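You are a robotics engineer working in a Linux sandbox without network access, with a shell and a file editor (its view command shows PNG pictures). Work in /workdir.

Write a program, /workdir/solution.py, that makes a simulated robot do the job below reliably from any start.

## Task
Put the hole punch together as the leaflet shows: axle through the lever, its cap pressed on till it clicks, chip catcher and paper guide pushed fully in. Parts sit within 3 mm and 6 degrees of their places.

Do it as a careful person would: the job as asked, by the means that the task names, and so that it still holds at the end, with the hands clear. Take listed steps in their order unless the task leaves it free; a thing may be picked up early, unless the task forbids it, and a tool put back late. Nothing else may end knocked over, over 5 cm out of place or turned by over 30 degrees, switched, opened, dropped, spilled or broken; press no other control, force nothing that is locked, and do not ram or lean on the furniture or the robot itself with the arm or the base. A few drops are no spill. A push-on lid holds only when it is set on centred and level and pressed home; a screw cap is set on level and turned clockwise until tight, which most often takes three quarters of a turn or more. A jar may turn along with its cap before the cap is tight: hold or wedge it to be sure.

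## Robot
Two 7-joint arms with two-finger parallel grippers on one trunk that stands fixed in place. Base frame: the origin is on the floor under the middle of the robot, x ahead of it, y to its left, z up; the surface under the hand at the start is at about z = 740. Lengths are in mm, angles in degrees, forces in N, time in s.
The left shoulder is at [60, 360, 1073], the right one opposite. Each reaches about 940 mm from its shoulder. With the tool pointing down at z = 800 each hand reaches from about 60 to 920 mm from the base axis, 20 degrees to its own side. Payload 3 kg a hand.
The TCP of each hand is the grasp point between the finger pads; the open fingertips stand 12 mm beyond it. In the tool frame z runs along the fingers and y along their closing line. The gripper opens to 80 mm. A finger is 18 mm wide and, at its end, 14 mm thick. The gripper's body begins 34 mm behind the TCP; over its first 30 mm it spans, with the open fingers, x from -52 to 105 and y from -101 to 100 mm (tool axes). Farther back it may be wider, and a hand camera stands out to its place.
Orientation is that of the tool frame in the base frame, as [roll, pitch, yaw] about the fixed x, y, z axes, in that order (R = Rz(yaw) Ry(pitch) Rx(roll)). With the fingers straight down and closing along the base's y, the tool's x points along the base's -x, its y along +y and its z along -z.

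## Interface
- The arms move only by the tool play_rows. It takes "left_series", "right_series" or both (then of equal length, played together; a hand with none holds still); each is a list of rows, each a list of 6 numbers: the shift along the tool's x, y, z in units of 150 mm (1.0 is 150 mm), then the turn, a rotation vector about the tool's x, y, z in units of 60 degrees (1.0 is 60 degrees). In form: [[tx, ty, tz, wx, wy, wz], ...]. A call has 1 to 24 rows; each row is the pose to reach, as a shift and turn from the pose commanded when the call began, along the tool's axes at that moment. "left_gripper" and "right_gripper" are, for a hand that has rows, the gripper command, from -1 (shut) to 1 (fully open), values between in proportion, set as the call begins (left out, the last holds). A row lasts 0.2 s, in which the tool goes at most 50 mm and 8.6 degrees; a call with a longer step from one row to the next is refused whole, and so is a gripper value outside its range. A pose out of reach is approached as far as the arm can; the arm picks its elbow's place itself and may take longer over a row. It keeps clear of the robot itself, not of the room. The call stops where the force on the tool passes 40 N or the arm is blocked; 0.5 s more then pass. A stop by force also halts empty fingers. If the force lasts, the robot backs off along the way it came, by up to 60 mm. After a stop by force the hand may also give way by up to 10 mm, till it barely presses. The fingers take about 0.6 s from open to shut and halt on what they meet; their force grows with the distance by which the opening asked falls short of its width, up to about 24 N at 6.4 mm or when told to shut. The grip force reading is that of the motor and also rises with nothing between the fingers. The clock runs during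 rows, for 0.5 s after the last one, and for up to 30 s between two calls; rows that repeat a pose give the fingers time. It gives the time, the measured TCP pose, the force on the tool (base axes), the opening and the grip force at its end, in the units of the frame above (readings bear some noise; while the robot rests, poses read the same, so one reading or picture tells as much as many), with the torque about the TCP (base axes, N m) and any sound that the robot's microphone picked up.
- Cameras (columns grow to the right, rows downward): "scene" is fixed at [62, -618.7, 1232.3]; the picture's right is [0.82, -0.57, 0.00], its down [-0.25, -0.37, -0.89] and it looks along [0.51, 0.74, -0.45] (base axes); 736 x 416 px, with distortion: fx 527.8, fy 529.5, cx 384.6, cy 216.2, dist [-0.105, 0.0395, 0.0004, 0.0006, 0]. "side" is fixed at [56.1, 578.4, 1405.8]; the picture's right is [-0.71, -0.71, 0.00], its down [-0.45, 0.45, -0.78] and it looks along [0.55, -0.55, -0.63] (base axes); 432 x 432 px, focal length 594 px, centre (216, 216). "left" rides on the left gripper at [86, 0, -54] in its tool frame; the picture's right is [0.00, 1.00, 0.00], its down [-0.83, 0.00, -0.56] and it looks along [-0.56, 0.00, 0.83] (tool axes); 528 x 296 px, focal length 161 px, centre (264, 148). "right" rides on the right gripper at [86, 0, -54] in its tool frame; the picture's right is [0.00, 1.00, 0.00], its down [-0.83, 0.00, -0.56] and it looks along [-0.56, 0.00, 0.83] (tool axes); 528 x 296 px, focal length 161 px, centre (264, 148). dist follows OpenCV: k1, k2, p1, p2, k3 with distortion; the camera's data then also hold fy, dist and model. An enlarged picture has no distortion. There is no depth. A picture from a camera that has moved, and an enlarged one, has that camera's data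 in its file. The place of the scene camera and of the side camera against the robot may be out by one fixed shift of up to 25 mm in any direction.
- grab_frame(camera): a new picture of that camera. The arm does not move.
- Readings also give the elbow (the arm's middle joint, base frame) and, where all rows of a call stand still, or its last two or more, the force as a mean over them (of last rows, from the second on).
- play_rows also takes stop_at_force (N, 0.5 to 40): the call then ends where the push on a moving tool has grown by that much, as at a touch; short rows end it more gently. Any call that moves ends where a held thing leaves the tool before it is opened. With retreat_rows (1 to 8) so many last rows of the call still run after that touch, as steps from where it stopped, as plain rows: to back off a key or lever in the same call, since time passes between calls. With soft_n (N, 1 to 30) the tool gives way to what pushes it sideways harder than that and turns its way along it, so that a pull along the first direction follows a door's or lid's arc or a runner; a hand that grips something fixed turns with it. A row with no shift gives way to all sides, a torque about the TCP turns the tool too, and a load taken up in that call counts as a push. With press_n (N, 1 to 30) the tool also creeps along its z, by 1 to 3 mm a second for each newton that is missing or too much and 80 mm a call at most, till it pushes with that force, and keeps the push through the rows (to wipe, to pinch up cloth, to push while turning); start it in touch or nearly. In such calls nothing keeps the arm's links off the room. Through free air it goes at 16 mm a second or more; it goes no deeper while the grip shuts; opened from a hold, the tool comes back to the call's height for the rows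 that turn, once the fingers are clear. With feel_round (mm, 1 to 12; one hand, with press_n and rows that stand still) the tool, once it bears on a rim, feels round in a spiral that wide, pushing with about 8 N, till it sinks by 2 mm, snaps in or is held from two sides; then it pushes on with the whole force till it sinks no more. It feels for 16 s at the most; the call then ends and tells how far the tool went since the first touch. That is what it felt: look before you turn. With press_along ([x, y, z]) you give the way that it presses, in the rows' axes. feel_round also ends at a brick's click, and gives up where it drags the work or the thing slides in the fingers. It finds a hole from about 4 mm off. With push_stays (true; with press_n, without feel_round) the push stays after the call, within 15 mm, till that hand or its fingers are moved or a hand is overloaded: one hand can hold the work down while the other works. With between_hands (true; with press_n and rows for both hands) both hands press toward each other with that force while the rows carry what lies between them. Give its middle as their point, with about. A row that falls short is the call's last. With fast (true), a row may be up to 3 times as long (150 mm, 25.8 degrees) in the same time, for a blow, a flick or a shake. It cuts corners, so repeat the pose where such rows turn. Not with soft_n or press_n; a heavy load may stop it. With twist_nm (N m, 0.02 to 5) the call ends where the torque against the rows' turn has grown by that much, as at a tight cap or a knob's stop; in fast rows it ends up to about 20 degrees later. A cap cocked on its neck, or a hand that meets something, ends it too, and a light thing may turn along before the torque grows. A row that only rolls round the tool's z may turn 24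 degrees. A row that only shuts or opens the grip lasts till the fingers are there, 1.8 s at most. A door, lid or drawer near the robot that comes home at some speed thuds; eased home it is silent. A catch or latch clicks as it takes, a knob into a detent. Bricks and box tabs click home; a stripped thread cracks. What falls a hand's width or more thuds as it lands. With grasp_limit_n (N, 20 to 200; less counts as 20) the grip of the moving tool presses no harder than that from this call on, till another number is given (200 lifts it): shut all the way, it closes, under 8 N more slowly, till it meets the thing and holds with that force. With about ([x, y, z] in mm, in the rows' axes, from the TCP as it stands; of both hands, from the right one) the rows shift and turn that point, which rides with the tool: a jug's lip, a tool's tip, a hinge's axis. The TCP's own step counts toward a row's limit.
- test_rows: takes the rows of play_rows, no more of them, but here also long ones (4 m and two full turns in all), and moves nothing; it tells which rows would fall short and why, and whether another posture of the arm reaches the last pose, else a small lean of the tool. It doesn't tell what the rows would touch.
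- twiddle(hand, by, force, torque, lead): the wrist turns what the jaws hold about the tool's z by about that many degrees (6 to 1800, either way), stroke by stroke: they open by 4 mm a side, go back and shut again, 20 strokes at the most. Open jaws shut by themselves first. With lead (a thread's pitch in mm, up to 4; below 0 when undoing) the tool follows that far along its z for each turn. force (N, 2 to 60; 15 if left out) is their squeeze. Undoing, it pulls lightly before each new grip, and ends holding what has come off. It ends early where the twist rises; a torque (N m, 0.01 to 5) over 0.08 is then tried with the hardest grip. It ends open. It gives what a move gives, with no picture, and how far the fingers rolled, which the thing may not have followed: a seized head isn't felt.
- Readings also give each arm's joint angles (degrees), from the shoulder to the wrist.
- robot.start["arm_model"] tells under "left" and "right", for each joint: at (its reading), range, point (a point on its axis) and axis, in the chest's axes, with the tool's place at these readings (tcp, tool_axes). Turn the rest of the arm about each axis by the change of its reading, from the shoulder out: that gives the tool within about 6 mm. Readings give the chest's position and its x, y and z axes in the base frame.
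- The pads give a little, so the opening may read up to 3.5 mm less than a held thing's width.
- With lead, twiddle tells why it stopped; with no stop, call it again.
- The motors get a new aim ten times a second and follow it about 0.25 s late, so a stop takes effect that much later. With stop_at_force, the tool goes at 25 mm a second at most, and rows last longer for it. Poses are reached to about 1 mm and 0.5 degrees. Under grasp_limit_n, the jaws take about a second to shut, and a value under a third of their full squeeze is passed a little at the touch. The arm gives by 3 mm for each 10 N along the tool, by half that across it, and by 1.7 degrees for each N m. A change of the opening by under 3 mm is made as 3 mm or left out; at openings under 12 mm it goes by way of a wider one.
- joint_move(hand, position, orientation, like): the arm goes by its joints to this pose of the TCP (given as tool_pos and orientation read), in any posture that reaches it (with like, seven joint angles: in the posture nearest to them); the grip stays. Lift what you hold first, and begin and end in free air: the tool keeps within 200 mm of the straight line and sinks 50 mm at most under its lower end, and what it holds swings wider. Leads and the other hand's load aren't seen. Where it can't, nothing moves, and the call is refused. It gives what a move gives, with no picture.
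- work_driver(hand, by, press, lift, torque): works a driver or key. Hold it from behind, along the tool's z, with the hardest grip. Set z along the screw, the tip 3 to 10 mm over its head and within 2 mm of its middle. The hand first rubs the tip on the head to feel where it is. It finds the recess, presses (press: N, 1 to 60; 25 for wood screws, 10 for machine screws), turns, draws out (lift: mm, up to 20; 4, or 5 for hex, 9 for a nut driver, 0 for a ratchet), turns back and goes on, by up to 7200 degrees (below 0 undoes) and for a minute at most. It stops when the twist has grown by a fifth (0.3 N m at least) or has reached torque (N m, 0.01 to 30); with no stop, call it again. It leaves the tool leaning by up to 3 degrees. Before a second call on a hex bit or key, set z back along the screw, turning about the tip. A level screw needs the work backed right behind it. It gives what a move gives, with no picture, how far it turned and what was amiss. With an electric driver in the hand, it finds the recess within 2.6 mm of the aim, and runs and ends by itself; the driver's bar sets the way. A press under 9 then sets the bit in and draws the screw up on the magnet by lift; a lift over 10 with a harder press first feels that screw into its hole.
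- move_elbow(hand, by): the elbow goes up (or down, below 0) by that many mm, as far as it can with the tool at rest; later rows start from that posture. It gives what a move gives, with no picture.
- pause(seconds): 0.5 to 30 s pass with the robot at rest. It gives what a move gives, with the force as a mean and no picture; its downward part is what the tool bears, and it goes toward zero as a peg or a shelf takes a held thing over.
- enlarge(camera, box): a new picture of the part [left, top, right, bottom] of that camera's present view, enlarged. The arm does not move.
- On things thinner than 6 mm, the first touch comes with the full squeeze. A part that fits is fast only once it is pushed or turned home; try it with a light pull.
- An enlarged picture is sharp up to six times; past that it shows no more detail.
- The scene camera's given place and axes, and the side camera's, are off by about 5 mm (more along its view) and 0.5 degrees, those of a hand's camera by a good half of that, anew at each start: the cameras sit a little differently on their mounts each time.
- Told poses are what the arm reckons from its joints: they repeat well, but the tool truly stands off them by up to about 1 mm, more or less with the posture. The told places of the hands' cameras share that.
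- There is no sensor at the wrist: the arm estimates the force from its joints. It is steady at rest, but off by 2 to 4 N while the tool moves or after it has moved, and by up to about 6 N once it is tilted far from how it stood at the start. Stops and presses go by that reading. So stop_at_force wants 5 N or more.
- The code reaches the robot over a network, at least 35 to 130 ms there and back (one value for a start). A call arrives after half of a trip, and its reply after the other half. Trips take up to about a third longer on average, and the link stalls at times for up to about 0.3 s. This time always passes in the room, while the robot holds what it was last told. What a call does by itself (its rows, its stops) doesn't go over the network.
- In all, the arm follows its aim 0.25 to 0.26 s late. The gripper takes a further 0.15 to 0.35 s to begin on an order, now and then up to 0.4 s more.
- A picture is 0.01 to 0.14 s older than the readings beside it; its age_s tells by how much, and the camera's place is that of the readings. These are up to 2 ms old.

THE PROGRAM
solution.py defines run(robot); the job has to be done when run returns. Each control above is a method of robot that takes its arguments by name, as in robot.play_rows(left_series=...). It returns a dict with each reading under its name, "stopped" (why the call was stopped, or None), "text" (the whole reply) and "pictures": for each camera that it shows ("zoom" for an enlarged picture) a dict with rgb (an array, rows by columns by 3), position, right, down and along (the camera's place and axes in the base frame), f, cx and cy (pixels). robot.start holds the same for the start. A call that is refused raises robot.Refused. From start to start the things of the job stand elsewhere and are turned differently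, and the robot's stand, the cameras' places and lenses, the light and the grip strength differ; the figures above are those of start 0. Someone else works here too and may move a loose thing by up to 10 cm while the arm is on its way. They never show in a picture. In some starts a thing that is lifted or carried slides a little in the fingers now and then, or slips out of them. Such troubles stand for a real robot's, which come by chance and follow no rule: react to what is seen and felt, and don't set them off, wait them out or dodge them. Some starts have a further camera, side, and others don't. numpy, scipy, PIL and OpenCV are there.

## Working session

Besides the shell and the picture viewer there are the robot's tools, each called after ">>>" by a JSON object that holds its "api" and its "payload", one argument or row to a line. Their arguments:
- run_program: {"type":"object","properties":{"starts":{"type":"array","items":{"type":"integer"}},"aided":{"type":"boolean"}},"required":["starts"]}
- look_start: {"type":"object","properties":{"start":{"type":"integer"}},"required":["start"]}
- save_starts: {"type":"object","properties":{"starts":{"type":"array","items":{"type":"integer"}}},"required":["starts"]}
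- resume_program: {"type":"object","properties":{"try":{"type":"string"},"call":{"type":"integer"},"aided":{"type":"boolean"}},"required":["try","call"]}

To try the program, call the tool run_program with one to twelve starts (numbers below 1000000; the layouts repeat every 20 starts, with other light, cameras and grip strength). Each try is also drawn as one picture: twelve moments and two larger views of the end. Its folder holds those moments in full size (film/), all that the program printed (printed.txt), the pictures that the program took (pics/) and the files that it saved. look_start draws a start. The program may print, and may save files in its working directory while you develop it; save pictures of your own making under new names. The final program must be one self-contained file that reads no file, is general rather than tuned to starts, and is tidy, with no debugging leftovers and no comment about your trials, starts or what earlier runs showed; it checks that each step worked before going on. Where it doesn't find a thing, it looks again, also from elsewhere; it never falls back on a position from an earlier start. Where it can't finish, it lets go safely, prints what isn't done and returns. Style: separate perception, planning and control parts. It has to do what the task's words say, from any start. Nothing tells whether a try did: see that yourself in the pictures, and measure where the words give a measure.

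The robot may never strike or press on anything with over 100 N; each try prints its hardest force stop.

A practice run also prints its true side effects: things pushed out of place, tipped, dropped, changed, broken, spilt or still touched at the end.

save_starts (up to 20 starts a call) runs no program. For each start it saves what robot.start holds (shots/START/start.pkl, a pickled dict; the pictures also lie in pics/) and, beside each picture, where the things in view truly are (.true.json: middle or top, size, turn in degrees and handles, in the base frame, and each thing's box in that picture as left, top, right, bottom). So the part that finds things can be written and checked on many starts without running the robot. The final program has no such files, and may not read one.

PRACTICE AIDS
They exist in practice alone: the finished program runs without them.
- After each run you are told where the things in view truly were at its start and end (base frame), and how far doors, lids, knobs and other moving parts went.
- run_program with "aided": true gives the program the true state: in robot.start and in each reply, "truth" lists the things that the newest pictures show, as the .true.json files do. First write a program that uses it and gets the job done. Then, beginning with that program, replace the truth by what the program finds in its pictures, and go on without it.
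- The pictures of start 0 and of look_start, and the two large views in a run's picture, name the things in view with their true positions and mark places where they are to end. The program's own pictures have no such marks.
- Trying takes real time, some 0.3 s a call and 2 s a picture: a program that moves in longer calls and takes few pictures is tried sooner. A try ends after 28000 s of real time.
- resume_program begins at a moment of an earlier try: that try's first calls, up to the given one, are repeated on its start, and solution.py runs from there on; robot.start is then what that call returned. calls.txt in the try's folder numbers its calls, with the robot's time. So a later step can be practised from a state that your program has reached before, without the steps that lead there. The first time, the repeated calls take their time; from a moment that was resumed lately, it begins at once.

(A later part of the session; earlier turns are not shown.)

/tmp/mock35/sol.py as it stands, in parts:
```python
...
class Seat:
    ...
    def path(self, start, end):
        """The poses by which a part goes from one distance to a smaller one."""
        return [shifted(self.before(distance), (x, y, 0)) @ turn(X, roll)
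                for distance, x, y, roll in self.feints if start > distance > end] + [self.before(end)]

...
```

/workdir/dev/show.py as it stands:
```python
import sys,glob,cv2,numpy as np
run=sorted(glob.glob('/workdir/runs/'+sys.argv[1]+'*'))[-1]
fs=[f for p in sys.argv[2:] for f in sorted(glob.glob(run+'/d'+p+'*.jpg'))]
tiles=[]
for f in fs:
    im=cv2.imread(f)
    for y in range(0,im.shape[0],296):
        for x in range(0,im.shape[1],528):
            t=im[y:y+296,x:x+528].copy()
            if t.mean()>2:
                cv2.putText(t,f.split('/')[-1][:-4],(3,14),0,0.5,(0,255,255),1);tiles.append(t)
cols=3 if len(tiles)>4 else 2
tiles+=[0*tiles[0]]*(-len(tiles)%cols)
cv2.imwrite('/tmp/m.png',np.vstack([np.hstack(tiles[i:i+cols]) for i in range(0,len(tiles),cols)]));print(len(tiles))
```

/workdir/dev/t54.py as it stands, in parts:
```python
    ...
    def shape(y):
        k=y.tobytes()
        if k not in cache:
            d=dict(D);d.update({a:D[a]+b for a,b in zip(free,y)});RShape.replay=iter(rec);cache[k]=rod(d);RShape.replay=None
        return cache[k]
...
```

```bash
cd /workdir/dev; python3 - <<'E'
import cv2,glob,numpy as np,json,os
fs=sorted(glob.glob('/workdir/runs/035_start195*/pics/*_*.png'),key=lambda f:int(os.path.basename(f).split('_')[0]))[4:]
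calls=[l.split() for l in open(glob.glob('/workdir/runs/035_start195*/calls.txt')[0]) if l.strip() and l[0].isdigit()]
pc=[int(c[0]) for c in calls if c[-1] in('enlarge','grab_frame')]
print(len(fs),len(pc))
m=dict(zip(pc,fs))
for n in (759,762,765,724): print(n,m[n])
a=cv2.imread(m[765])[::-1,::-1];h,w=a.shape[:2];print(h,w)
crop=cv2.resize(a[int(h*.25):int(h*.6),int(w*.72):],None,fx=5*528/w,fy=5*528/w,interpolation=cv2.INTER_CUBIC)
cv2.imwrite('/tmp/m.png',np.clip(crop*1.5,0,255))
E
cat src/20_edges.py
```

```text
522 522
759 /workdir/runs/035_start195/pics/816_zoom.png
762 /workdir/runs/035_start195/pics/819_zoom.png
765 /workdir/runs/035_start195/pics/822_zoom.png
724 /workdir/runs/035_start195/pics/780_zoom.png
296 528

# ======================================================================================================================
# Perception: pictures and the fitting of shapes to their edges
# ======================================================================================================================

CHANCE = 0.2
BATCH = 200
DRIFT, STEADY = np.repeat([1.0, 0.15], 3), np.repeat([0.2, 0.1], 3)


def sample(image, pixels):
    """The image's values at a two-dimensional array of pixels."""
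    return cv2.remap(image, pixels.astype(np.float32), None, cv2.INTER_LINEAR, borderMode=cv2.BORDER_REPLICATE)


def tint(name, rgb):
    """Whether colours, balanced so that the table is grey, are of the named kind."""
    red, green, blue = np.moveaxis(rgb + 0.04, -1, 0)
    if name == "red":
        return (red > 1.7 * green) & (red > 1.7 * blue)
    if name == "gold":
        return (blue < 0.56 * green) & (green > 0.66 * red)
    if name == "blue":
        return (blue > 1.45 * red) & (blue > 1.15 * green)
    if name == "teal":
        return (green > 1.45 * red) & (blue < 1.15 * green)
    if name == "steel":
        return (red < 1.35 * blue) & (green < 1.25 * blue)
    plain = np.abs(np.log(red / blue)) + np.abs(np.log(green ** 2 / red / blue)) < 0.42
    return plain & (green < 0.62) if name == "black" else plain


def grain(rgb):
    """How the grain of a picture grows with its brightness."""
    return np.sqrt(rgb.mean(axis=-1) + 8) / 8


def edge_field(rgb):
    """Each pixel's edge as a complex number: its strength (0 to 1), and twice the angle of its normal."""
    slopes = np.gradient(rgb, axis=1) + 1j * np.gradient(rgb, axis=0)
    doubled = (slopes ** 2).sum(axis=2) / grain(rgb) ** 2
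    size = np.abs(doubled).astype(np.float32)
    field = doubled / (cv2.dilate(size, np.ones((3, 3))) + max(20 * np.median(size), 6))
    return (cv2.GaussianBlur(np.dstack([field.real, field.imag]), (0, 0), 0.7) @ (1, 1j)).astype(np.complex64)


def hidden(points, eye, blockers, own=None):
    """Whether any of the shapes, other than the points' own, lies between each point and the eye."""
    result = np.zeros(len(points), bool)
    rays = unit(points - eye)
    for shape, place in blockers:
        middle = apply(place, shape.middle) - eye
        near = np.flatnonzero(np.linalg.norm(np.cross(rays, middle), axis=1) < shape.extent)
        if shape is not own and len(near):
            back = inverse(place)
            result[near] |= shape.hides(apply(back, points[near]), apply(back, eye))
    return result


class Layer:
    """An image in which edges are sought."""

    def __init__(self, rgb):
        self.rgb, self.fields = rgb, {}
        self.smooth = cv2.GaussianBlur(rgb, (0, 0), 0.8)
        slope = np.linalg.norm(cv2.blur(self.smooth[:, 2:] - self.smooth[:, :-2], (1, 5)), axis=2) / 2
        self.noise = max(float(np.percentile(slope / grain(self.smooth[:, 1:-1]), 40)), 0.3)

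    def edges(self, shrink):
        """The edge field of the picture made smaller by a whole factor."""
        if shrink not in self.fields:
            height, width = np.array(self.rgb.shape[:2]) // shrink
            small = cv2.resize(self.rgb[:height * shrink, :width * shrink], (width, height), interpolation=cv2.INTER_AREA)
            self.fields[shrink] = edge_field(cv2.GaussianBlur(small, (0, 0), 0.8))
        return self.fields[shrink]

    def edges_near(self, pixels, normals, reach, stride):
        """Offsets and strengths (0 to 1) of the edges that cross each normal within a reach, at a stride of pixels."""
        if ("smooth", stride) not in self.fields:
            self.fields["smooth", stride] = cv2.GaussianBlur(self.rgb, (0, 0), 0.8 * stride)
        count = int(np.ceil(reach / stride)) + 2
        steps = np.arange(-count, count + 1) * stride
        sideways = normals[:, None, ::-1] * (stride, -stride)
        lines = pixels[:, None] + normals[:, None] * steps[:, None]
        profile = sum(sample(self.fields["smooth", stride], lines + k * sideways) for k in (-2.4, -1.2, 0, 1.2, 2.4))
        slope = np.linalg.norm(profile[:, 2:] - profile[:, :-2], axis=2) / 10
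        before, here, after = slope[:, :-2], slope[:, 1:-1], slope[:, 2:]
        peak = (here >= before) & (here > after)
        offsets = steps[2:-2] + np.where(peak, 0.5 * stride * (before - after) / np.minimum(before - 2 * here + after, -1e-6), 0)
        contrast = np.maximum(here / self.noise / grain(profile[:, 2:-2] / 5) - 1.8, 0)
        return offsets, peak * contrast / (contrast + 3)


class View(Layer):
    """A picture, its camera, and the shapes that are known to stand in its way.

    `tools` holds both hands' poses at that time; pictures from one posture of an arm have the same `station`.
    """

    def __init__(self, picture, camera=None, tools=None, station=None, blockers=()):
        super().__init__(np.asarray(picture["rgb"], np.float32))
        self.camera, self.tools, self.station, self.blockers = camera, tools, station, blockers
        self.focal = picture["f"]
        self.centre = np.array([picture["cx"], picture["cy"]]) - 0.5
        self.size = np.array(self.rgb.shape[1::-1])

    @property
    def matte(self):
        """The picture without narrow gleams and with its brightness evened out, so that shadows fade and colours stay."""
        if "matte" not in self.fields:
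            shade, disc = self.rgb.mean(axis=2), cv2.getStructuringElement(cv2.MORPH_ELLIPSE, (int(self.focal / 50) | 1,) * 2)
            dull = np.minimum(shade + 1, 1.1 * cv2.morphologyEx(cv2.GaussianBlur(shade, (0, 0), 0.7), cv2.MORPH_OPEN, disc) + 3)
            self.fields["matte"] = Layer(self.rgb * (dull / (shade + 1) * (110 / (dull + 10)) ** 0.65)[..., None])
        return self.fields["matte"]

    def tinted(self, name):
        if name not in self.fields:
            self.fields[name] = cv2.blur(tint(name, self.smooth / self.grey).astype(np.float32), (3, 3))
        return self.fields[name]

    def pixels(self, local):
        return self.centre + self.focal * local[..., :2] / np.maximum(local[..., 2:], 1e-3)

    def project(self, points):
        return self.pixels(apply(inverse(self.camera), points))

    def holds(self, pixels, border=3):
        return np.all((pixels >= border) & (pixels <= self.size - 1 - border), axis=-1)

    def rays(self, pixels):
        flat = (np.asarray(pixels, float) - self.centre) / self.focal
        return unit(np.concatenate([flat, np.ones_like(flat[..., :1])], axis=-1) @ self.camera[:3, :3].T)

    def on_level(self, pixels, height):
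        """Where the pixels' rays meet a horizontal plane."""
        rays, eye = self.rays(pixels), self.camera[:3, 3]
        return eye + rays * (height - eye[2]) / np.minimum(rays[..., 2:], -1e-3)

    def grey(self):
        """The colour that the most nearly neutral part of the picture has."""
        pixels = self.smooth[::6, ::6].reshape(-1, 3) + 1
        cast = np.ptp(np.log(pixels), axis=1)
        return np.median(pixels[cast <= max(0.3, np.percentile(cast, 10))], axis=0)


class Outline:
    """The edge samples of a shape that a view shows."""

    def __init__(self, view, shape, relative):
        """`relative` is the shape's pose in the camera's frame."""
        self.view, self.layer = view, view.matte if shape.shiny else view
        self.shape, self.relative = shape, relative
        eye = inverse(relative)[:3, 3]
        points = shape.edge_points(eye)
        local = apply(relative, points)
        pixels = view.pixels(local)
        tangents = (view.pixels(local + 0.01 * shape.tangents @ relative[:3, :3].T) - pixels) / 0.01
        length = np.linalg.norm(tangents, axis=1) * local[:, 2] / view.focal
        chosen = np.flatnonzero(view.holds(pixels) & (local[:, 2] > 20) & (length > 0.25))
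        chosen = chosen[~shape.hides(points[chosen], eye)]
        self.chosen = chosen[~hidden(apply(view.camera, local[chosen]), view.camera[:3, 3], view.blockers, shape)]
        self.points, self.pixels = points[self.chosen], pixels[self.chosen]
        self.normals = unit(tangents[self.chosen, ::-1] * (1, -1))
        self.sharp = self.chosen < shape.sharp
        self.lengths = length[self.chosen] * shape.spacing
        self.scale = view.focal / (np.median(local[self.chosen, 2]) if len(self.chosen) else 200)

    def slide(self, radius, colour=None):
        """Slides the outline by up to so many mm: the most evidence for it, the share of it seen there, and the shift."""
        if len(self.chosen) < 5:
            return 0.0, 0.0, np.zeros(2)
        shrink = max(1, round(self.scale / 1.8))
        steps = np.arange(-int(radius * self.scale / shrink), int(radius * self.scale / shrink) + 1)
        shifts = np.array(list(itertools.product(steps, steps)))
        shares, length = self.edge_shares(self.pixels + shrink * shifts[:, None], shrink)
        if colour:
            filled, area = self.colour_shares(shifts * shrink, colour)
            shares = shares * np.minimum(1, filled / (0.45 if colour in ("grey", "steel") else 0.75))
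            length = length + (0 if colour in ("grey", "steel") else 0.3 * area * filled)
        evidence = (shares - CHANCE) * length
        best = evidence.argmax()
        return evidence[best], shares[best], shifts[best] * shrink

    def colour_shares(self, shifts, colour):
        """For each shift, the share of the shape's area that has the colour; and that area."""
        cell = max(2.0, self.shape.extent / 15)
        local = apply(self.relative, self.shape.skin(cell))
        pixels = self.view.pixels(local)
        blocked = hidden(apply(self.view.camera, local), self.view.camera[:3, 3], self.view.blockers, self.shape)
        pixels = pixels[self.view.holds(pixels) & ~blocked]
        pixels = pixels[np.unique(np.round(pixels / self.scale / cell) @ (1, 1j), return_index=True)[1]]
        if not len(pixels):
            return np.zeros(len(shifts)), 0.0
        pixels = pixels.mean(axis=0) + 0.92 * (pixels - pixels.mean(axis=0))
        return sample(self.view.tinted(colour), pixels + shifts[:, None]).mean(axis=1), len(pixels) * cell ** 2

    def weights(self):
        """How much each sample counts; samples that crowd on one line of the picture share its length."""
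        apart = (self.pixels[:, None] - self.pixels) / self.scale
        twins = np.exp(-np.einsum("ijk,ik->ij", apart, self.normals) ** 2 - (apart ** 2).sum(axis=2) / 16)
        crowd = twins * (self.normals @ self.normals.T) ** 2 @ self.lengths / (4 * np.sqrt(np.pi))
        return self.lengths / np.maximum(crowd, 1)

    def edge_shares(self, pixels, shrink):
        """For each placing of the samples, the share of the outline that edges bear out; and the outline's length.

        Edges along and across the outline's main direction must both be there, so that a mere line counts little.
        """
        field, weights = self.layer.edges(shrink), self.weights
        spots = np.clip((pixels + 0.5) / shrink, 0, np.array(field.shape[::-1]) - 1).astype(int)
        doubled = (self.normals @ (1, -1j)) ** 2
        lengthwise = (1 + np.cos(np.angle(doubled) - np.angle(weights @ doubled))) / 2
        support = (field[spots[..., 1], spots[..., 0]] * doubled).real
        shares = [np.maximum(support @ (weights * part), 0) / (weights @ part + 1) for part in (lengthwise, 1 - lengthwise)]
        length = weights @ np.where(self.sharp, 1, 0.4)
        return np.sqrt(shares[0] * shares[1]) * weights.sum() / max(length, 1e-6), length


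class Sighting(Outline):
    """An outline with each sample matched to an edge of the picture."""

    def __init__(self, view, shape, relative, distance):
        """Edges are sought within the distance, in mm."""
        super().__init__(view, shape, relative)
        stride = max(1, round(2 * self.scale / shape.detail) / 2)
        self.reach = reach = max(distance * self.scale, 2.5 * stride)
        self.offsets = self.strengths = np.zeros(0)
        if len(self.chosen):
            offsets, strengths = self.layer.edges_near(self.pixels, self.normals, reach, stride)
            best = np.argmax(strengths * np.exp(-0.5 * (offsets / (0.6 * reach)) ** 2), axis=1)[:, None]
            self.offsets = np.take_along_axis(offsets, best, 1)[:, 0]
            self.strengths = np.take_along_axis(strengths, best, 1)[:, 0] * self.sharp

    def misses(self, shape, relative):
        """How far, in pixels, the samples are from their edges with the shape at this pose."""
        points = shape.edge_points(inverse(relative)[:3, 3], self.chosen)
        moved = self.view.pixels(apply(relative, points)) - self.pixels
        return np.sum(moved * self.normals, axis=1) - self.offsets


def fit_edges(arrange, spreads, distances, start=None):
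    """Finds the numbers that lay shapes onto the edges of pictures.

    `arrange(numbers)` lists (view, shape, pose in the camera's frame); `spreads` tell how far from zero each number
    is expected to be; `distances` are how far edges are sought in each round.
    """
    spreads = np.asarray(spreads, float)
    numbers = np.zeros(len(spreads)) if start is None else np.array(start, float)
    for distance in distances:
        items = arrange(numbers)
        sightings = [Sighting(*item, distance) for item in items]
        misses = np.concatenate([-s.offsets for s in sightings])
        strengths = np.concatenate([s.strengths * s.shape.trust for s in sightings])
        reach = np.concatenate([np.full(len(s.offsets), s.reach) for s in sightings])
        columns = []
        for probe in np.eye(len(numbers)) * 0.01:
            moved = [s.misses(new[1], new[2]) if new[1] is not old[1] or np.any(new[2] != old[2]) else -s.offsets
                     for s, old, new in zip(sightings, items, arrange(numbers + probe))]
            columns.append((np.concatenate(moved) - misses) / 0.01)
        slopes = np.array(columns).T
        step = np.zeros(len(numbers))
        for scale in (0.8, 0.45, 0.3):
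            weights = strengths / (1 + ((misses + slopes @ step) / (scale * reach)) ** 2) ** 2 / (0.7 + 0.35 * reach) ** 2
            normal = slopes.T @ (slopes * weights[:, None]) + np.diag(spreads ** -2.0)
            step = -np.linalg.solve(normal, slopes.T @ (weights * misses) + numbers / spreads ** 2)
        numbers = numbers + step
    return numbers


def grid(limits, steps):
    axes = [np.arange(-int(limit / step), int(limit / step) + 1) * step for limit, step in zip(limits, steps)]
    return np.array(list(itertools.product(*axes)))


class Body:
    """A shape whose pose is sought; with a hand, the pose is relative to that hand's tool.

    The spreads tell how far it may be off along and about the axes of the base, at the shape's middle, or of the tool.
    """

    def __init__(self, shape, place, spreads, hand=None):
        self.shape, self.pose, self.spreads, self.hand = shape, place, spreads, hand

    def moved(self, six):
        pivot = np.zeros(3) if self.hand else apply(self.pose, self.shape.middle)
        return shifted(nudge(six) @ shifted(self.pose, -pivot), pivot)

    def carrier(self, view):
        """The frame in which the pose is given, as seen from the view's camera."""
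        return inverse(view.camera) @ (view.tools[self.hand] if self.hand else np.eye(4))

    def outline(self, view):
        return Outline(view, self.shape, self.carrier(view) @ self.pose)

    def search(self, views, limits, steps, blur, doubt=0.05):
        """Tries a grid of poses, as `choose` does; `doubt` is the share of the evidence that is lost at each limit."""
        sixes = grid(limits, steps)
        weights = np.exp(-doubt * np.sum((sixes / np.maximum(limits, 1)) ** 2, axis=1))
        return self.choose(views, np.array([self.moved(six) for six in sixes]), blur, weights)

    def choose(self, views, poses, blur, weights=1.0):
        """Moves to the best of the poses; edges count within about `blur` mm.

        Returns the three best that are well apart, each with the evidence for it.
        """
        evidence, found = np.zeros(len(poses)), []
        for view in views:
            outline = self.outline(view)
            for first in range(0, len(poses), BATCH) if len(outline.chosen) >= 5 else ():
                relative = self.carrier(view) @ poses[first:first + BATCH]
                pixels = view.pixels(outline.points @ relative[:, :3, :3].transpose(0, 2, 1) + relative[:, None, :3, 3])
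                shares, length = outline.edge_shares(pixels, max(1, round(outline.scale * blur / 1.5)))
                evidence[first:first + BATCH] += shares * length
        evidence, corners = evidence * weights, poses[:, :3] @ np.insert(self.shape.corners[::3], 3, 1, axis=1).T
        while len(found) < 3 and evidence.max() >= 0:
            best = evidence.argmax()
            found.append((poses[best], evidence[best]))
            evidence[np.linalg.norm(corners - corners[best], axis=1).max(axis=1) < 3 * blur] = -1
        self.pose = found[0][0]
        return found

    def has_slid(self, before, after):
        """Whether the edges on the body differ between two pictures from the camera of the hand that holds it."""
        points = apply(self.pose, self.shape.skin(max(1.0, self.shape.extent / 40)))
        for view in (before, after):
            local = apply(self.carrier(view), points)
            blocked = hidden(apply(view.camera, local), view.camera[:3, 3], view.blockers, self.shape)
            points = points[view.holds(view.pixels(local)) & ~blocked]
        if len(points) < 20:
            return True

        def edges(view, slide):
            local = apply(self.carrier(view) @ nudge(slide), points)
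            shrink = max(1, round(view.focal / np.median(local[:, 2]) / 3))
            field = view.edges(shrink)
            return unit(sample(np.dstack([field.real, field.imag]), (view.pixels(local)[None] + 0.5) / shrink - 0.5).ravel())

        slides = [(x, 0, z, 0, swing, 0) for x, z, swing in itertools.product((0, -1.5, 1.5), (0, -1.5, 1.5), (0, -2, 2))]
        likeness = np.array([edges(after, slide) for slide in slides]) @ edges(before, slides[0])
        return likeness[0] < max(0.55, likeness.max() - 0.04)

    def support(self, views):
        """The length of the outline that the pictures bear out, and the length that is in view."""
        outlines = [self.outline(view) for view in views]
        lengths = [outline.lengths.sum() for outline in outlines]
        return np.dot([outline.slide(0.6)[1] for outline in outlines], lengths), max(sum(lengths), 30)

    def share(self, views):
        """The share of the visible outline that the pictures bear out."""
        return operator.truediv(*self.support(views))


def register(views, body, trusted):
    """Shifts the body, and the camera of each station but the trusted one, until all views show it in one place."""
    outlines, views, shifts = [body.outline(view) for view in views], [copy.copy(view) for view in views], {}
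    for station in {view.station for view in views}:
        best = max((outline for outline in outlines if outline.view.station == station), key=lambda o: o.lengths.sum())
        evidence, _, shift = best.slide(4.0)
        shifts[station] = (evidence > 5) * best.view.camera[:3, :2] @ shift / best.scale
    body.pose = shifted(body.pose, shifts[trusted])
    for view in views:
        view.camera = shifted(view.camera, shifts[trusted] - shifts[view.station])
    return views


def refine(views, bodies, distances, trusted=None):
    """Fits bodies to pictures together, and returns the views with their cameras corrected.

    A camera's place is off a little with each posture of its arm; the trusted station is the reference.
    """
    stations = list(dict.fromkeys(view.station for view in views))
    carriers = [[body.carrier(view) for body in bodies] for view in views]

    def arrange(numbers):
        sixes = numbers.reshape(-1, 6)
        places = [body.moved(six) for body, six in zip(bodies, sixes)]
        drifts = dict(zip(stations, map(nudge, sixes[len(bodies):])))
        return [(view, body.shape, drifts[view.station] @ carrier @ place)
                for view, row in zip(views, carriers) for body, carrier, place in zip(bodies, row, places)]

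    spreads = [body.spreads for body in bodies] + [STEADY if station == trusted else DRIFT for station in stations]
    sixes = fit_edges(arrange, np.concatenate(spreads), distances).reshape(-1, 6)
    for body, six in zip(bodies, sixes):
        body.pose = body.moved(six)
    views = [copy.copy(view) for view in views]
    for view in views:
        view.camera = view.camera @ inverse(nudge(sixes[len(bodies) + stations.index(view.station)]))
    return views[ WARN:0@0.034] global loadsave.cpp:1063 imwrite_ Unsupported depth image for selected encoder is fallbacked to CV_8U.
```

View /tmp/m.png

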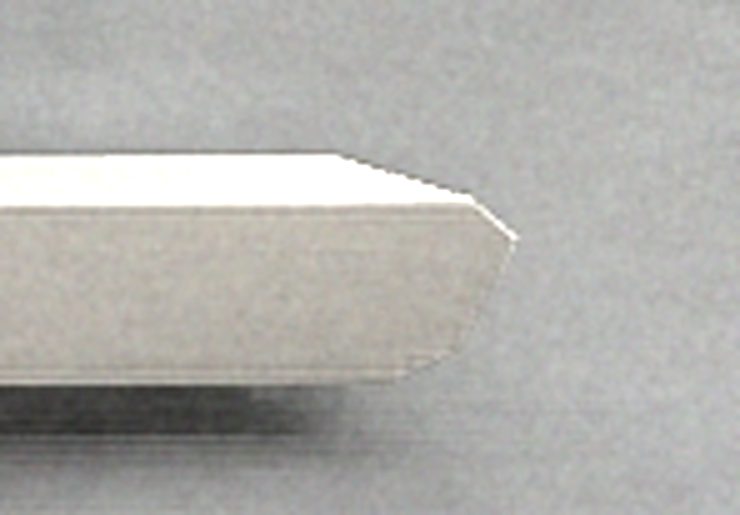

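```bash
cd /workdir/dev; for r in ../runs/03[2-5]_start*/; do n=$(grep -c "NOT IN" $r/trace.txt); [ $n -gt 0 ] && { echo == $r; grep -B5 "NOT IN" $r/trace.txt | grep "stopped\|NOT IN\|measure" | sed 's/  */ /g; s/\[ /[/g; s/dframe.*part/part/' | cut -c1-170 | grep -v "NOT IN"; grep "plan pin" $r/trace.txt | sed 's/  */ /g; s/\[ /[/g' | cut -c1-150; }; done
```

```text
== ../runs/032_start175/
[263|718] measure part [15.96 40.48 49.88 -0. 0. 1. ] 0.51
[267|723] call left {'stop_at_force': 8} stopped: stopped in row 7 ( [] [638.5 172.1 834.4] F [-0.1 -3. -2.2] Fo [0.2 1.5 0.5] w 15.0
[297|766] call left {'stop_at_force': 8} stopped: stopped in row 7 ( [] [638.3 171.8 837.3] F [-0.1 -2.5 -2. ] Fo [1.7 1. -0.5] w 15.0
[323|807] measure part [15.35 40.58 49.18 -0. -0. 1. ] 0.51
[325|810] call left {'stop_at_force': 8} stopped: stopped in row 6 ( [] [638.6 171.8 825.6] F [-0.4 -3.7 -0.3] Fo [-0.6 0.5 0.9] w 15.0
[172|558] plan pin left 2.2 [619 -189 756] lean14@-93 yaw-93 -> [639 90 819] lean68@36 yaw-144 g[45.1 0. 7. ] short 0
[228|660] plan pin left 5.0 [642 236 764] lean15@-69 yaw-69 -> [639 173 819] lean68@18 yaw-162 g[45.1 0. 7. ] short 0
[375|953] plan pin right 2.1 [561 16 764] lean15@180 yaw180 -> [639 177 819] lean68@-18 yaw162 g[45.1 0. 7. ] short 0
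== ../runs/032_start176/
[176|506] measure part [14.95 -39.93 49.17 -0. 0. 1. ] 0.44
[180|510] call left {'stop_at_force': 8} stopped: stopped in row 7 ( [] [689.4 -10. 827.1] F [1.6 0.3 0.7] Fo [-0.6 -0.1 0.7] w 14.9
[144|462] plan pin left 2.7 [587 161 765] lean26@-176 yaw4 -> [689 -10 819] lean56@36 yaw36 g[45.1 0. 8. ] short 0
[225|592] plan pin right 2.1 [676 -137 764] lean15@-144 yaw-144 -> [688 80 819] lean68@-36 yaw144 g[45.1 0. 7. ] short 0
== ../runs/035_start183/
[233|698] measure part [15.35 39.87 49.04 0. -0. 1. ] 0.52
[235|703] call right {'stop_at_force': 8} stopped: stopped in row 7 ( [] [740.2 28.5 825.6] F [-2.6 1.5 2.9] Fo [-0.9 1.7 1.2] w 14.7
[258|754] measure part [15.18 40.2 48.96 0. 0. 1. ] 0.50
[262|762] call right {'stop_at_force': 8} stopped: stopped in row 7 ( [] [739.8 29.4 825.8] F [-1.7 1.3 2.8] Fo [-1. 0.2 -0.7] w 14.7
[286|815] measure part [14.91 39.63 48.98 0. -0. 1. ] 0.50
[290|822] call right {'stop_at_force': 8} stopped: stopped in row 7 ( [] [740.3 28.9 825.8] F [-1.3 2.2 0.9] Fo [-0.2 1.9 0. ] w 14.7
[142|466] plan pin left 0.3 [536 -248 754] lean0@-45 yaw-45 -> PINCH w5.8 g[21.48 -0. 8.94] STAGING
[194|619] plan pin right 2.7 [540 148 756] lean26@10 yaw10 -> [739 30 819] lean68@-36 yaw144 g[45.1 0. 8. ] short 0
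[338|981] plan pin left 2.0 [534 -175 756] lean15@178 yaw178 -> [739 -59 819] lean68@36 yaw-144 g[45.1 0. 7. ] short 0
[398|1085] plan pin right 2.0 [520 -82 756] lean15@-177 yaw-177 -> [740 29 819] lean68@-36 yaw144 g[45.1 0. 7. ] short 0
== ../runs/035_start193/
[211|687] measure part [14.58 39.96 69.21 -0.01 -0. 1. ] 0.41
[215|693] call right {'stop_at_force': 8} stopped: stopped in row 4 ( [] [739.2 80.4 853.9] F [1.7 -0.1 0. ] Fo [2.9 -1. -0.5] w 14.7
[232|733] measure part [15.11 39.85 68.31 0.01 0. 1. ] 0.44
[236|739] call right {'stop_at_force': 8} stopped: stopped in row 5 ( [] [738.3 80.2 853.6] F [2.5 1.2 0.7] Fo [3.4 0.3 -1.4] w 14.7
[253|779] measure part [15.28 40.44 69.57 -0. -0. 1. ] 0.43
[257|786] call right {'stop_at_force': 8} stopped: stopped in row 4 ( [] [739.3 80.1 852.8] F [1.5 0.9 0.4] Fo [2.4 0.5 0.2] w 14.7
[183|626] plan pin right 2.5 [549 111 756] lean28@-3 yaw-3 -> [738 79 817] lean68@-36 yaw144 g[43.1 0. 8. ] short 0
[303|948] plan pin right 2.1 [519 -63 757] lean14@-178 yaw-178 -> [738 80 819] lean68@-36 yaw144 g[45.1 0. 8. ] short 0
[365|1065] plan pin left 2.2 [627 -161 765] lean14@35 yaw35 -> [739 -10 819] lean68@36 yaw-144 g[45.1 0. 8. ] short 0
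== ../runs/035_start195/
[174|534] measure part [15.19 -40.19 48.6 0. -0. 1. ] 0.45
[178|541] call left {'stop_at_force': 8} stopped: stopped in row 4 ( [] [638.9 89.8 834.3] F [1.1 -2.1 0.1] Fo [-1.3 -0.5 0.2] w 14.7
[203|586] measure part [14.75 -39.87 49.55 -0. 0. 1. ] 0.43
[207|595] call left {'stop_at_force': 8} stopped: stopped in row 6 ( [] [638.6 90.2 825.2] F [2.2 -1.8 0.6] Fo [-0.6 -1.3 -0.2] w 14.7
[228|638] measure part [14.73 -39.89 48.96 -0. -0. 1. ] 0.46
[232|644] call left {'stop_at_force': 8} stopped: stopped in row 6 ( [] [638.8 90.4 825.5] F [2.1 -2.6 3.1] Fo [0.2 -1.4 0.1] w 14.7
[141|466] plan pin left 2.3 [618 -189 757] lean15@-93 yaw-93 -> [639 91 819] lean68@36 yaw-144 g[45.1 0. 8. ] short 0
[279|805] plan pin right 2.1 [562 16 764] lean15@-180 yaw-180 -> [638 176 819] lean68@-18 yaw162 g[45.1 0. 7. ] short 0
[334|930] plan pin left 2.8 [642 236 765] lean15@-69 yaw-69 -> [639 90 819] lean68@36 yaw-144 g[45.1 0. 8. ] short 0
[386|1080] plan pin right 2.8 [598 257 764] lean37@-19 yaw161 -> [639 97 823] lean45@-18 yaw-18 g[49.1 0. 7. ] short 0
== ../runs/035_start198/
[685|1863] measure part [-44.17 76.52 2.83 0.01 1. 0.01] 0.28
[694|1875] measure part [-42.64 71.42 -0.72 -0.01 1. 0.04] 0.36
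[217|768] plan pin left 2.1 [475 -197 756] lean48@28 yaw-152 -> [678 -56 823] lean34@18 yaw18 g[49.1 0. 7. ] short 0
[276|902] plan pin left 3.2 [697 96 764] lean15@-100 yaw-100 -> [680 23 819] lean68@18 yaw-162 g[45.1 0. 7. ] short 0grep: ../runs/033_start176//trace.txt: No such file or directory
bash: [: -gt: unary operator expected
grep: ../runs/034_start176//trace.txt: No such file or directory
bash: [: -gt: unary operator expected
```

```bash
cd /workdir/dev; cat src/32_clearance.py src/30_kinematics.py src/36_routes.py
```

```text
# ======================================================================================================================
# Planning: clearance
# ======================================================================================================================

STILL = np.zeros((1, 3))


class Terrain:
    """The heights of everything on the table, also widened by several margins."""

    MARGINS = (1, 3, 7, 18)
    SIZE = np.array([1000, 1400])
    FINGER_COSTS = np.array([np.inf, 0.8, 0.25, 0, 0])
    PALM_COSTS = np.array([np.inf, np.inf, 0.8, 0.25, 0])
    PALM = np.vstack([SHAPES["palm"].skin(9.0), SHAPES["camera"].skin(7.0)])

    def __init__(self, scene, without=()):
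        self.origin = np.round(scene.board[:2, 3] - self.SIZE / 2)
        self.heights = np.full(self.SIZE, scene.table, np.float32)
        np.maximum.at(self.heights, self.cells(scene.clutter), scene.clutter[:, 2])
        self.heights = cv2.dilate(self.heights, np.ones((15, 15)))
        self.heap = self.heights.copy()
        np.maximum.at(self.heights, self.cells(scene.bumps), scene.bumps[:, 2])
        for shape, place in scene.surroundings() + scene.solids(without):
            self.add(shape, place @ pose(-6 * X) if shape is SHAPES["leaflet"] else place)
        discs = [cv2.getStructuringElement(cv2.MORPH_ELLIPSE, (2 * margin + 1,) * 2) for margin in self.MARGINS]
        self.widened = np.dstack([cv2.dilate(self.heights, disc) for disc in discs])

    def cells(self, points):
        return tuple(np.moveaxis(np.clip(points[..., :2] - self.origin + 0.5, 0, self.SIZE - 1).astype(int), -1, 0))

    def add(self, shape, place):
        for planes, rings in zip(shape.planes @ inverse(place), shape.rings):
            rows, columns = (slice(c.min(), c.max() + 1) for c in self.cells(apply(place, np.vstack(rings))))
            x, y = np.ogrid[rows, columns]
            a, b, c, d = np.unique(planes, axis=0).T[..., None, None]
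            c = np.where(np.abs(c) < 1e-4, 1e-4, c)
            levels = -(a * (x + self.origin[0]) + b * (y + self.origin[1]) + d) / c
            top, bottom = np.where(c > 0, levels, np.inf).min(axis=0), np.where(c < 0, levels, -np.inf).max(axis=0)
            self.heights[rows, columns] = np.maximum(self.heights[rows, columns], np.where(top > bottom, top, 0))

    def room(self, points, shifts=STILL):
        """For each shift of the points, how many of the margins they keep from everything."""
        near = points[points[:, 2] + shifts[:, 2].min() < self.widened[self.cells(points)][:, -1]]
        moved = near + shifts[:, None]
        return (moved[..., 2:] > self.widened[self.cells(moved)]).all(axis=1).sum(axis=1)

    def heap_hides(self, points, eye):
        sights = np.linspace(points, eye, 10)[2:]
        return (sights[..., 2] < self.heap[self.cells(sights)]).any(axis=0)

    def hand_costs(self, tool, opening, shifts=STILL):
        """How tight it is for the hand at each shift of a pose; infinite where it would touch."""
        fingers = apply(tool, fingers_shape(round(opening)).skin(5.0))
        return (self.FINGER_COSTS[self.room(fingers - 1.2 * Z, shifts)]
                + self.PALM_COSTS[self.room(apply(tool, self.PALM) - 4 * Z, shifts)])

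    def flat_spots(self, radius, near, count):
        """Places with nothing round them within the radius, the nearest to a point first."""
        steps = cv2.morphologyEx(self.heights, cv2.MORPH_GRADIENT, np.ones((3, 3))) > 0.3
        free = cv2.distanceTransform((~steps).astype(np.uint8), cv2.DIST_L2, 5)[::10, ::10]
        spots = np.argwhere(free > radius) * 10 + self.origin
        for _ in range(count):
            spot = spots[np.linalg.norm(spots - near, axis=1).argmin()]
            yield np.r_[spot, self.heights[self.cells(spot)]]
            spots = spots[np.linalg.norm(spots - spot, axis=1) > 80]


def arm_gaps(arm, angles, other_balls, terrain):
    """For each posture, how far the arm keeps from the other arm's balls and its forearm from the things."""
    (balls, radii), (others, other_radii) = arm.kinematics.balls(angles, arm.load), other_balls
    apart = np.linalg.norm(balls[:, :, None] - others.reshape(-1, 3), axis=3)
    apart -= radii[:, None] + np.tile(other_radii, len(others))
    links = len(Kinematics.ARM_BALLS)
    rims = balls[:, :links, None] + radii[:links, None, None] * np.array([-Z, X - 0.5 * Z, Y - 0.5 * Z, -Y - 0.5 * Z])
    above = rims[..., 2] - terrain.widened[terrain.cells(rims)][..., -1]
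    return np.minimum(apart.min(axis=(1, 2)), above.min(axis=(1, 2)))


def reach_costs(arm, tools, terrain, other_balls=None, least_gap=12):
    """How awkward each tool pose is for the arm; the other arm is parked unless its balls are given."""
    angles, strain = arm.kinematics.postures(tools)
    gaps = arm_gaps(arm, angles, other_balls or arm.other.kinematics.balls(arm.other.parked), terrain)
    leans = np.degrees(np.arccos(np.clip(-tools[:, 2, 2], -1, 1)))
    crowding = np.where(gaps < least_gap, np.inf, 3 * np.maximum(1 - gaps / (least_gap + 70), 0) ** 2)
    for old in arm.shunned:
        strain = strain + 5 * np.exp(-np.sum(((tools - old)[:, :3] / (0.5, 0.5, 0.5, 80)) ** 2, axis=(1, 2)))
    return strain + crowding + 0.5 * (leans / 60) ** 2


# ======================================================================================================================
# Planning: kinematics
# ======================================================================================================================

class Kinematics:
    """One arm's joints, worked for many postures at once."""

    EASY = np.array([0, 10, 0, 110, 0, 60, -45.0])
    PULL = np.array([0.4, 0, 1, 0, 0.6, 0.1, 0.05])
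    ARM_BALLS = ((1, 2, 0.5, 75), (1, 2, 1, 75), (3, 4, 0, 75), (3, 4, 0.25, 70), (3, 4, 0.5, 65), (3, 4, 0.75, 65), (3, 4, 1, 70))
    HAND_BALLS = np.array([(0, 0, -215, 65), (0, 0, -140, 52), (-15, 0, -72, 48), (4, 62, -72, 55), (4, -62, -72, 55),
                           (92, 0, -68, 28), (0, 20, -12, 26), (0, -20, -12, 26)], float)

    def __init__(self, start, hand):
        model = start["arm_model"][hand]
        chest = pose(start["chest position"], np.array(start["chest axes"], float).T)
        self.zero = np.array(model["at"], float)
        self.low, self.high = np.array(model["range"], float).T
        self.anchors = apply(chest, model["point"])
        self.axes = unit(np.array(model["axis"], float) @ chest[:3, :3].T)
        self.tool = chest @ pose(model["tcp"], Rotation.from_matrix(np.array(model["tool_axes"], float).T).as_matrix())

    def forward(self, angles):
        """Tool poses, and the joints' anchor points and axes."""
        turns = np.radians(angles - self.zero)
        rotation, shift = np.tile(np.eye(3), (len(angles), 1, 1)), np.zeros((len(angles), 3))
        anchors, axes = [], []
        for anchor, axis, angle in zip(self.anchors, self.axes, turns.T):
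            anchors.append(rotation @ anchor + shift)
            axes.append(rotation @ axis)
            cross = np.cross(np.eye(3), axis)
            rotation = rotation @ (np.eye(3) + np.sin(angle)[:, None, None] * cross
                                   + (1 - np.cos(angle))[:, None, None] * (cross @ cross))
            shift = anchors[-1] - rotation @ anchor
        tools = np.tile(np.eye(4), (len(angles), 1, 1))
        tools[:, :3, :3], tools[:, :3, 3] = rotation, shift
        return tools @ self.tool, np.stack(anchors, axis=1), np.stack(axes, axis=1)

    def balls(self, angles, load=None):
        """The centres (for each posture) and the radii of balls that enclose the arm, the hand and its load."""
        tools, anchors, _ = self.forward(np.atleast_2d(angles))
        links = [anchors[:, a] + share * (anchors[:, b] - anchors[:, a]) for a, b, share, _ in self.ARM_BALLS]
        hand = self.HAND_BALLS
        if load:
            hand = np.vstack([hand, np.insert(apply(load.pose, load.shape.skin(25.0)), 3, 0, axis=1)])
        centres = hand[:, :3] @ tools[:, :3, :3].transpose(0, 2, 1) + tools[:, None, :3, 3]
        radii = np.r_[[ball[3] for ball in self.ARM_BALLS], hand[:, 3]]
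        return np.concatenate([np.stack(links, axis=1), centres], axis=1), radii

    def solve(self, targets, angles, rounds=26):
        """Postures for the target poses, found from the given ones, and whether each reaches its target."""
        angles = np.array(np.broadcast_to(angles, (len(targets), 7)), float)
        low, high = self.low + 4, self.high - 4
        for step in range(rounds + 1):
            tools, anchors, axes = self.forward(angles)
            twist = Rotation.from_matrix(targets[:, :3, :3] @ tools[:, :3, :3].transpose(0, 2, 1)).as_rotvec()
            error = np.hstack([(targets[:, :3, 3] - tools[:, :3, 3]) / 300, twist])
            if step == rounds:
                return angles, np.linalg.norm(error, axis=1) < 0.004
            jacobian = np.concatenate([np.cross(axes, tools[:, None, :3, 3] - anchors) / 300, axes], axis=2)
            crowding = np.maximum(low + 25 - angles, 0) - np.maximum(angles - high + 25, 0)
            wish = np.radians(0.12 * self.PULL * (self.EASY - angles) + 0.3 * crowding) * (step < rounds - 4)
            freedom = np.clip(np.minimum(angles - low, high - angles) / 8, 0.05, 1)[..., None]
            left = error - np.einsum("nj,njk->nk", wish, jacobian)
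            gram = jacobian.transpose(0, 2, 1) @ (jacobian * freedom) + 1e-3 * np.eye(6)
            change = wish + ((jacobian * freedom) @ np.linalg.solve(gram, left[..., None]))[..., 0]
            change *= np.minimum(1, 0.4 / np.maximum(np.abs(change).max(axis=1, keepdims=True), 1e-9))
            angles = np.clip(angles + np.degrees(change), low, high)

    def strain(self, angles):
        """How awkward postures are: near joint limits, with a straight elbow or wrist, or with the elbow swung aside."""
        room = np.minimum(angles - self.low, self.high - angles)
        return (np.sum(np.maximum(1 - room / 25, 0) ** 2, axis=1) * 2 + np.maximum(1 - (angles[:, 3] - 27) / 25, 0) ** 2
                + 1.5 * np.maximum(1 - angles[:, 5] / 28, 0) ** 2 + (angles[:, 2] / 70) ** 2 + (angles[:, 4] / 130) ** 2
                + np.maximum(np.abs(angles[:, 4]) - 92, 0) ** 2 / 280)

    def postures(self, targets):
        """The easiest posture for each target, and its strain (infinite where it is out of reach)."""
        seeds = [self.EASY + (0, 0, 0, 0, bend, 0, roll) for bend, roll in ((0, -70), (0, 70), (90, -80), (-90, 80))]
        angles, reached = self.solve(np.tile(targets, (len(seeds), 1, 1)), np.repeat(seeds, len(targets), axis=0))
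        strain = np.where(reached, self.strain(angles), np.inf).reshape(len(seeds), -1)
        best = strain.argmin(axis=0), np.arange(len(targets))
        return angles.reshape(len(seeds), -1, 7)[best], strain[best]


# ======================================================================================================================
# Planning: viewpoints, pushes and routes
# ======================================================================================================================

WRIST = np.array([0, 0, -215, 1.0])
WALL_OPENING = 50


def plan_views(arm, terrain, focus, subjects, blockers, taken, way, distances):
    """The tool poses from which the arm's camera sees the subjects from a new direction, the best first.

    A subject is a shape, its pose, and how far beyond its edge nearest to the focus the others count. `taken` are
    earlier camera places; a direction counts little as new where it differs along the way only.
    """
    tools = []
    for yaw, elevation, distance in itertools.product(range(0, 360, 20), (20, 35, 50, 65, 82), distances):
        tool = hand_pose((0, 0, 0), yaw, 48 - elevation)
        tools.append(shifted(tool, focus - apply(tool @ MOUNT, distance * unit((0, -0.14, 1)))))
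    tools = np.array(tools)
    wrists, other_wrist = tools[:, :3] @ WRIST, arm.other.tool[:3] @ WRIST
    crossing = np.maximum(1 - arm.side * (wrists[:, 1] - other_wrist[1]) / 200, 0)
    for least_gap in (55, 35, 15):
        costs = 0.6 * reach_costs(arm, tools, terrain, arm.other.balls(), least_gap) + crossing ** 2
        if np.isfinite(costs).sum() >= 8:
            break
    for i in np.flatnonzero(np.isfinite(costs)):
        eye = apply(tools[i], MOUNT[:3, 3])
        costs[i] += terrain.hand_costs(shifted(tools[i], -15 * Z), arm.opening)[0]
        costs[i] += 0.6 * np.log(np.linalg.norm(eye - focus))
        for old in taken:
            sights = (np.array([eye, old]) - focus) @ (np.eye(3) - 0.8 * np.outer(way, way))
            costs[i] -= 0.8 * np.log(0.06 + np.sin(np.radians(angle_between(*sights))) ** 2)
        for subject in subjects if np.isfinite(costs[i]) else ():
            costs[i] -= np.log(0.01 + visibility(eye, focus, terrain, blockers, *subject))
    return tools[costs.argsort()[:np.isfinite(costs).sum()]]


def visibility(eye, focus, terrain, blockers, shape, place, radius):
    """The share of a shape's edges near the focus that is seen from the eye."""
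    apart = np.linalg.norm(apply(place, shape.points) - focus, axis=1)
    near = np.flatnonzero(apart < apart.min() + radius)
    near, local = near[::len(near) // 90 + 1], apply(inverse(place), eye)
    points = shape.edge_points(local, near)
    placed = apply(place, points)
    seen = ~(shape.hides(points, local) | hidden(placed, eye, blockers, shape) | terrain.heap_hides(placed, eye))
    return np.mean(seen * np.linalg.norm(np.cross(shape.tangents[near], unit(points - local)), axis=1))


def plan_touch(arm, terrain, point, direction, opening, other_balls):
    """The tool pose whose fingertips bear on a point of an upright face, pushing along a level direction."""
    heading = np.degrees(np.arctan2(direction[1], direction[0]))
    tools = []
    for tilt, side, rise in itertools.product((20, 30, 40, 50, 60), (1, -1), (0, 3)):
        tool = hand_pose((0, 0, 0), heading + 90 - 90 * side, side * tilt)
        tools.append(shifted(tool, point + rise * Z - apply(tool, (-9 * side, 0, 12))))
    costs = reach_costs(arm, np.array(tools), terrain, other_balls) + np.tile([0, 0.3], len(tools) // 2)
    costs += [terrain.hand_costs(shifted(tool, -4 * direction), opening)[0] for tool in tools]
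    return tools[costs.argmin()] if np.isfinite(costs.min()) else None


def roomiest_shift(scene, arms, thing):
    """The shift of the frame, away from a part beside it, after which the part can be gripped best; or None."""
    frame, offset = scene.frame, apply(inverse(scene.frame), thing.middle)[:2]
    away = frame[:3, :2] @ (np.clip(offset, (-75, -61), (75, 61)) - offset)
    own_costs, options = np.array([family.costs for family in grasps_of(thing.kind)]), []
    for distance in (42, 32, 24, 18, 14, 10, -10) if 0 < np.linalg.norm(away) < 70 else ():
        scene.move_frame(shifted(frame, distance * unit(away)))
        if gap(scene.frame, scene.first_frame)[0] < 45 and all(other.seat or scene.has_room_for(other) for other in scene.things):
            terrain, origins = Terrain(scene, [thing]), equivalents(thing.kind, thing.pose)
            cost = min((own_costs + rate_holds(arm, terrain, thing.kind, origins)[0]).min() for arm in arms)
            options += [(cost + abs(distance) / 100, distance * unit(away))] * int(distance > 0 or np.isfinite(cost))
    scene.move_frame(frame)
    return min(options, key=lambda option: option[0])[1] if options else None


def plan_drag(scene, arms, thing):
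    """The arm, the tool pose on the frame's back wall and the shift that make room round a part; or None."""
    shift, terrain = roomiest_shift(scene, arms, thing), Terrain(scene)
    tools = np.array([scene.frame @ hand_pose((57.5, 0, 68), yaw, tilt) for yaw in (-90, 90) for tilt in (-15, 0, 15)])
    costs = np.array([reach_costs(arm, tools, terrain) for arm in arms])
    costs += [terrain.hand_costs(tool, WALL_OPENING)[0] for tool in tools]
    arm, tool = np.unravel_index(costs.argmin(), costs.shape)
    return (arms[arm], tools[tool], shift) if shift is not None and np.isfinite(costs.min()) else None


def joint_route(arm, angles, target):
    """Poses that lead to the target by way of an even turn of all joints to these angles."""
    stops = [arm.tool, *arm.kinematics.forward(np.linspace(arm.angles, angles, 9)[1:-1])[0], target]
    return [step for start, end in zip(stops, stops[1:]) for step in between(start, end)]


def plan_route(arm, terrain, target, margin=25):
    """Poses that lead to the target: up, across at the least height that is clear, and down; None if there are none.

    The way keeps the margin from the other arm, or as much as its ends do, if need be by a bend to the arm's side.
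    """
    goal = arm.kinematics.postures(target[None])[0][0]
    margin = min(margin, arm_gaps(arm, np.array([arm.angles, goal]), arm.other.balls(), terrain).min() - 3)
    (lean, yaw), (last_lean, last_yaw) = lean_and_yaw(arm.tool), lean_and_yaw(target)
    swung = [lean_and_yaw(tool)[1] for tool in arm.kinematics.forward(np.linspace(arm.angles, goal, 12))[0]]
    last_yaw += 360 * round((np.unwrap([yaw] + swung, period=360)[-1] - last_yaw) / 360)
    start, end = arm.tool[:3, 3], target[:3, 3]
    outline = [terrain.PALM, fingers_shape(round(arm.opening)).skin(5.0)]
    outline = np.vstack(outline + ([apply(arm.load.pose, arm.load.shape.skin(7.0))] if arm.load else []))
    heights = np.arange(min(start[2], end[2]), 1250, 20)
    for bend, height in sorted(itertools.product((0, 70, 160), heights), key=sum):
        first, last = (np.r_[point[:2], max(point[2], height)] for point in (start, end))
        steps = max((np.linalg.norm(end - start) + np.pi * bend) / (34 if arm.load else 45),
                    (abs(last_yaw - yaw) + np.linalg.norm(last_lean - lean)) / 7)
        way = [pose(first + t * (last - first) + np.sin(np.pi * t) * bend * arm.side * Y)
               @ nudge(np.r_[0, 0, 0, lean + t * (last_lean - lean)]) @ hand_pose((0, 0, 0), yaw + t * (last_yaw - yaw))
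               for t in np.linspace(0, 1, int(steps) + 2)]
        if any(terrain.room(apply(tool, outline) - 10 * Z)[0] < len(terrain.MARGINS) for tool in way):
            continue
        poses = between(arm.tool, way[0], 30) + way[1:] + between(way[-1], target, 30)
        angles, reached = arm.kinematics.solve(np.array(poses), np.linspace(arm.angles, goal, len(poses)), 25)
        stretched = angles[:, 3].min() < min(arm.angles[3], goal[3], 38) - 3
        if reached.mean() > 0.85 and not stretched and arm_gaps(arm, angles, arm.other.balls(), terrain).min() > margin:
            return poses
    return None
```

```bash
cd /workdir/dev; W=190 ./tf 035_start193 60 335 | grep -v "^.*shut\|MISS" | sed 's/dload.*part/part/' | head -60;  python3 show.py 035_start193 211 29[0-9]
```

```text
[62|302] measure dframe [-0.66 0.23 0.42 0.04 0.02 0.03] part [16.86 -39.7 64.29 0. 0. 1.] 0.31
[70|312] measure dframe [-0.12 -0.29 -0.03 0.01 0.01 -0.05] part [15.53 -39.86 52.23 0. -0. 1.] 0.22
[78|323] measure dframe [0.01 -0.06 0.03 0.02 0. 0.] part [14.82 -40.09 45.41 0. -0. 1.] 0.21
[87|346] examine spring short 0.0 share 0.44 [0. 0. 0. 0. 0. 0.]
[95|369] inspect spring True [553.84 55.85 746.92] axis [1. -0.01 0.] share 0.27
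[95|374] plan spring right 2.7 [548 56 756] lean23@-1 yaw-1 -> [736 79 809] lean68@-18 yaw162 g[16. 0. 9.] short 0
[100|386] SETBACK the spring is no longer there
[119|456] survey [730.57 34.96 748.06 0. 0. -0.07] lever[775 226 762] 0.52 catcher[535 -208 758] 0.43 guide[560 254 760] 0.46 axle[805 -142 767] 0.41 pin[569 109 750] 0.45 pin[644 -150 754] 
[125|487] examine spring short 0.0 share 0.51 [0. 0. 0. 0. 0. 0.]
[133|508] inspect spring True [494.65 70.36 746.92] axis [1. -0.02 0.] share 0.31
[133|510] plan spring right 2.2 [501 70 756] lean22@179 yaw179 -> [736 78 809] lean68@-18 yaw162 g[16. 0. 9.] short 0
[153|564] measure dframe [-0.37 -0.68 -0.6 -0.05 -0.03 0.17] part [14.55 41.16 65.96 -0. -0.01 1.] 0.44
[161|575] measure dframe [-0.1 0.12 0.06 -0. -0.02 0.01] part [15.08 40.87 52.5 -0. -0.01 1.] 0.45
[169|588] measure dframe [0.04 -0.03 -0.02 -0. -0.02 0.01] part [15.14 39.86 45.77 -0. 0. 1.] 0.41
[178|611] examine spring short 0.0 share 0.42 [0. 0. 0. 0. 0. 0.]
[183|624] inspect pin True [569.35 109.69 749.95] axis [-0.99 0.05 -0.09] share 0.52
[183|626] plan pin right 2.5 [549 111 756] lean28@-3 yaw-3 -> [738 79 817] lean68@-36 yaw144 g[43.1 0. 8.] short 0
[203|676] measure dframe [-0.31 0.5 -0.76 -0.08 0.06 -0.21] part [16.46 38.83 84.36 -0.05 0.03 1.] 0.45
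[211|687] measure dframe [0.01 0.16 -0.1 0. -0.01 0.03] part [14.58 39.96 69.21 -0.01 -0. 1.] 0.41
[215|693] call right {'stop_at_force': 8} stopped: stopped in row 4 ( [] [739.2 80.4 853.9] F [1.7 -0.1 0.] Fo [2.9 -1. -0.5] w 14.7
[215|693] NOT IN
[224|723] measure dframe [-0.1 0.16 -0.52 -0.08 0.03 0.] part [14.44 40.74 82.63 0.03 -0.02 1.] 0.43
[232|733] measure dframe [0.02 -0.29 0.22 0. -0.01 0.06] part [15.11 39.85 68.31 0.01 0. 1.] 0.44
[236|739] call right {'stop_at_force': 8} stopped: stopped in row 5 ( [] [738.3 80.2 853.6] F [2.5 1.2 0.7] Fo [3.4 0.3 -1.4] w 14.7
[236|739] NOT IN
[245|768] measure dframe [0.04 0.34 -0.63 -0.08 0. -0.01] part [13.75 40.64 81.9 0.03 -0.02 1.] 0.43
[253|779] measure dframe [-0.02 -0.29 0.16 0.01 -0. -0.02] part [15.28 40.44 69.57 -0. -0. 1.] 0.43
[257|786] call right {'stop_at_force': 8} stopped: stopped in row 4 ( [] [739.3 80.1 852.8] F [1.5 0.9 0.4] Fo [2.4 0.5 0.2] w 14.7
[257|786] NOT IN
[257|786] SETBACK the pin does not go in
[261|803] call right {'stop_at_force': 6} stopped: None [] [516. -65. 756.1] F [1. 0.8 3.4] Fo [3. -0.9 -1.2] w 14.8
[283|869] survey [730.54 34.82 748.06 0. 0. -0.03] lever[775 225 762] 0.51 catcher[535 -208 758] 0.45 guide[560 254 760] 0.46 axle[804 -142 766] 0.43 pin[498 -63 746] 0.44 pin[643 -150 754] 
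[289|905] examine spring short 0.0 share 0.44 [0. 0. 0. 0. 0. 0.]
[296|926] examine spring short 0.0 share 0.42 [0. 0. 0. 0. 0. 0.]
[303|947] inspect pin True [498.83 -63.09 745.84] axis [0.99 0.03 0.14] share 0.48
[303|948] plan pin right 2.1 [519 -63 757] lean14@-178 yaw-178 -> [738 80 819] lean68@-36 yaw144 g[45.1 0. 8.] short 0
[325|995] measure dframe [-0.29 0.57 -0.63 -0.1 0.04 -0.12] part [14.6 39.18 82.7 -0.01 -0. 1.] 0.49
[333|1005] measure dframe [0.05 -0.15 -0.1 0.01 -0. 0.04] part [15.02 40.9 70.04 0. -0. 1.] 0.46
4
```

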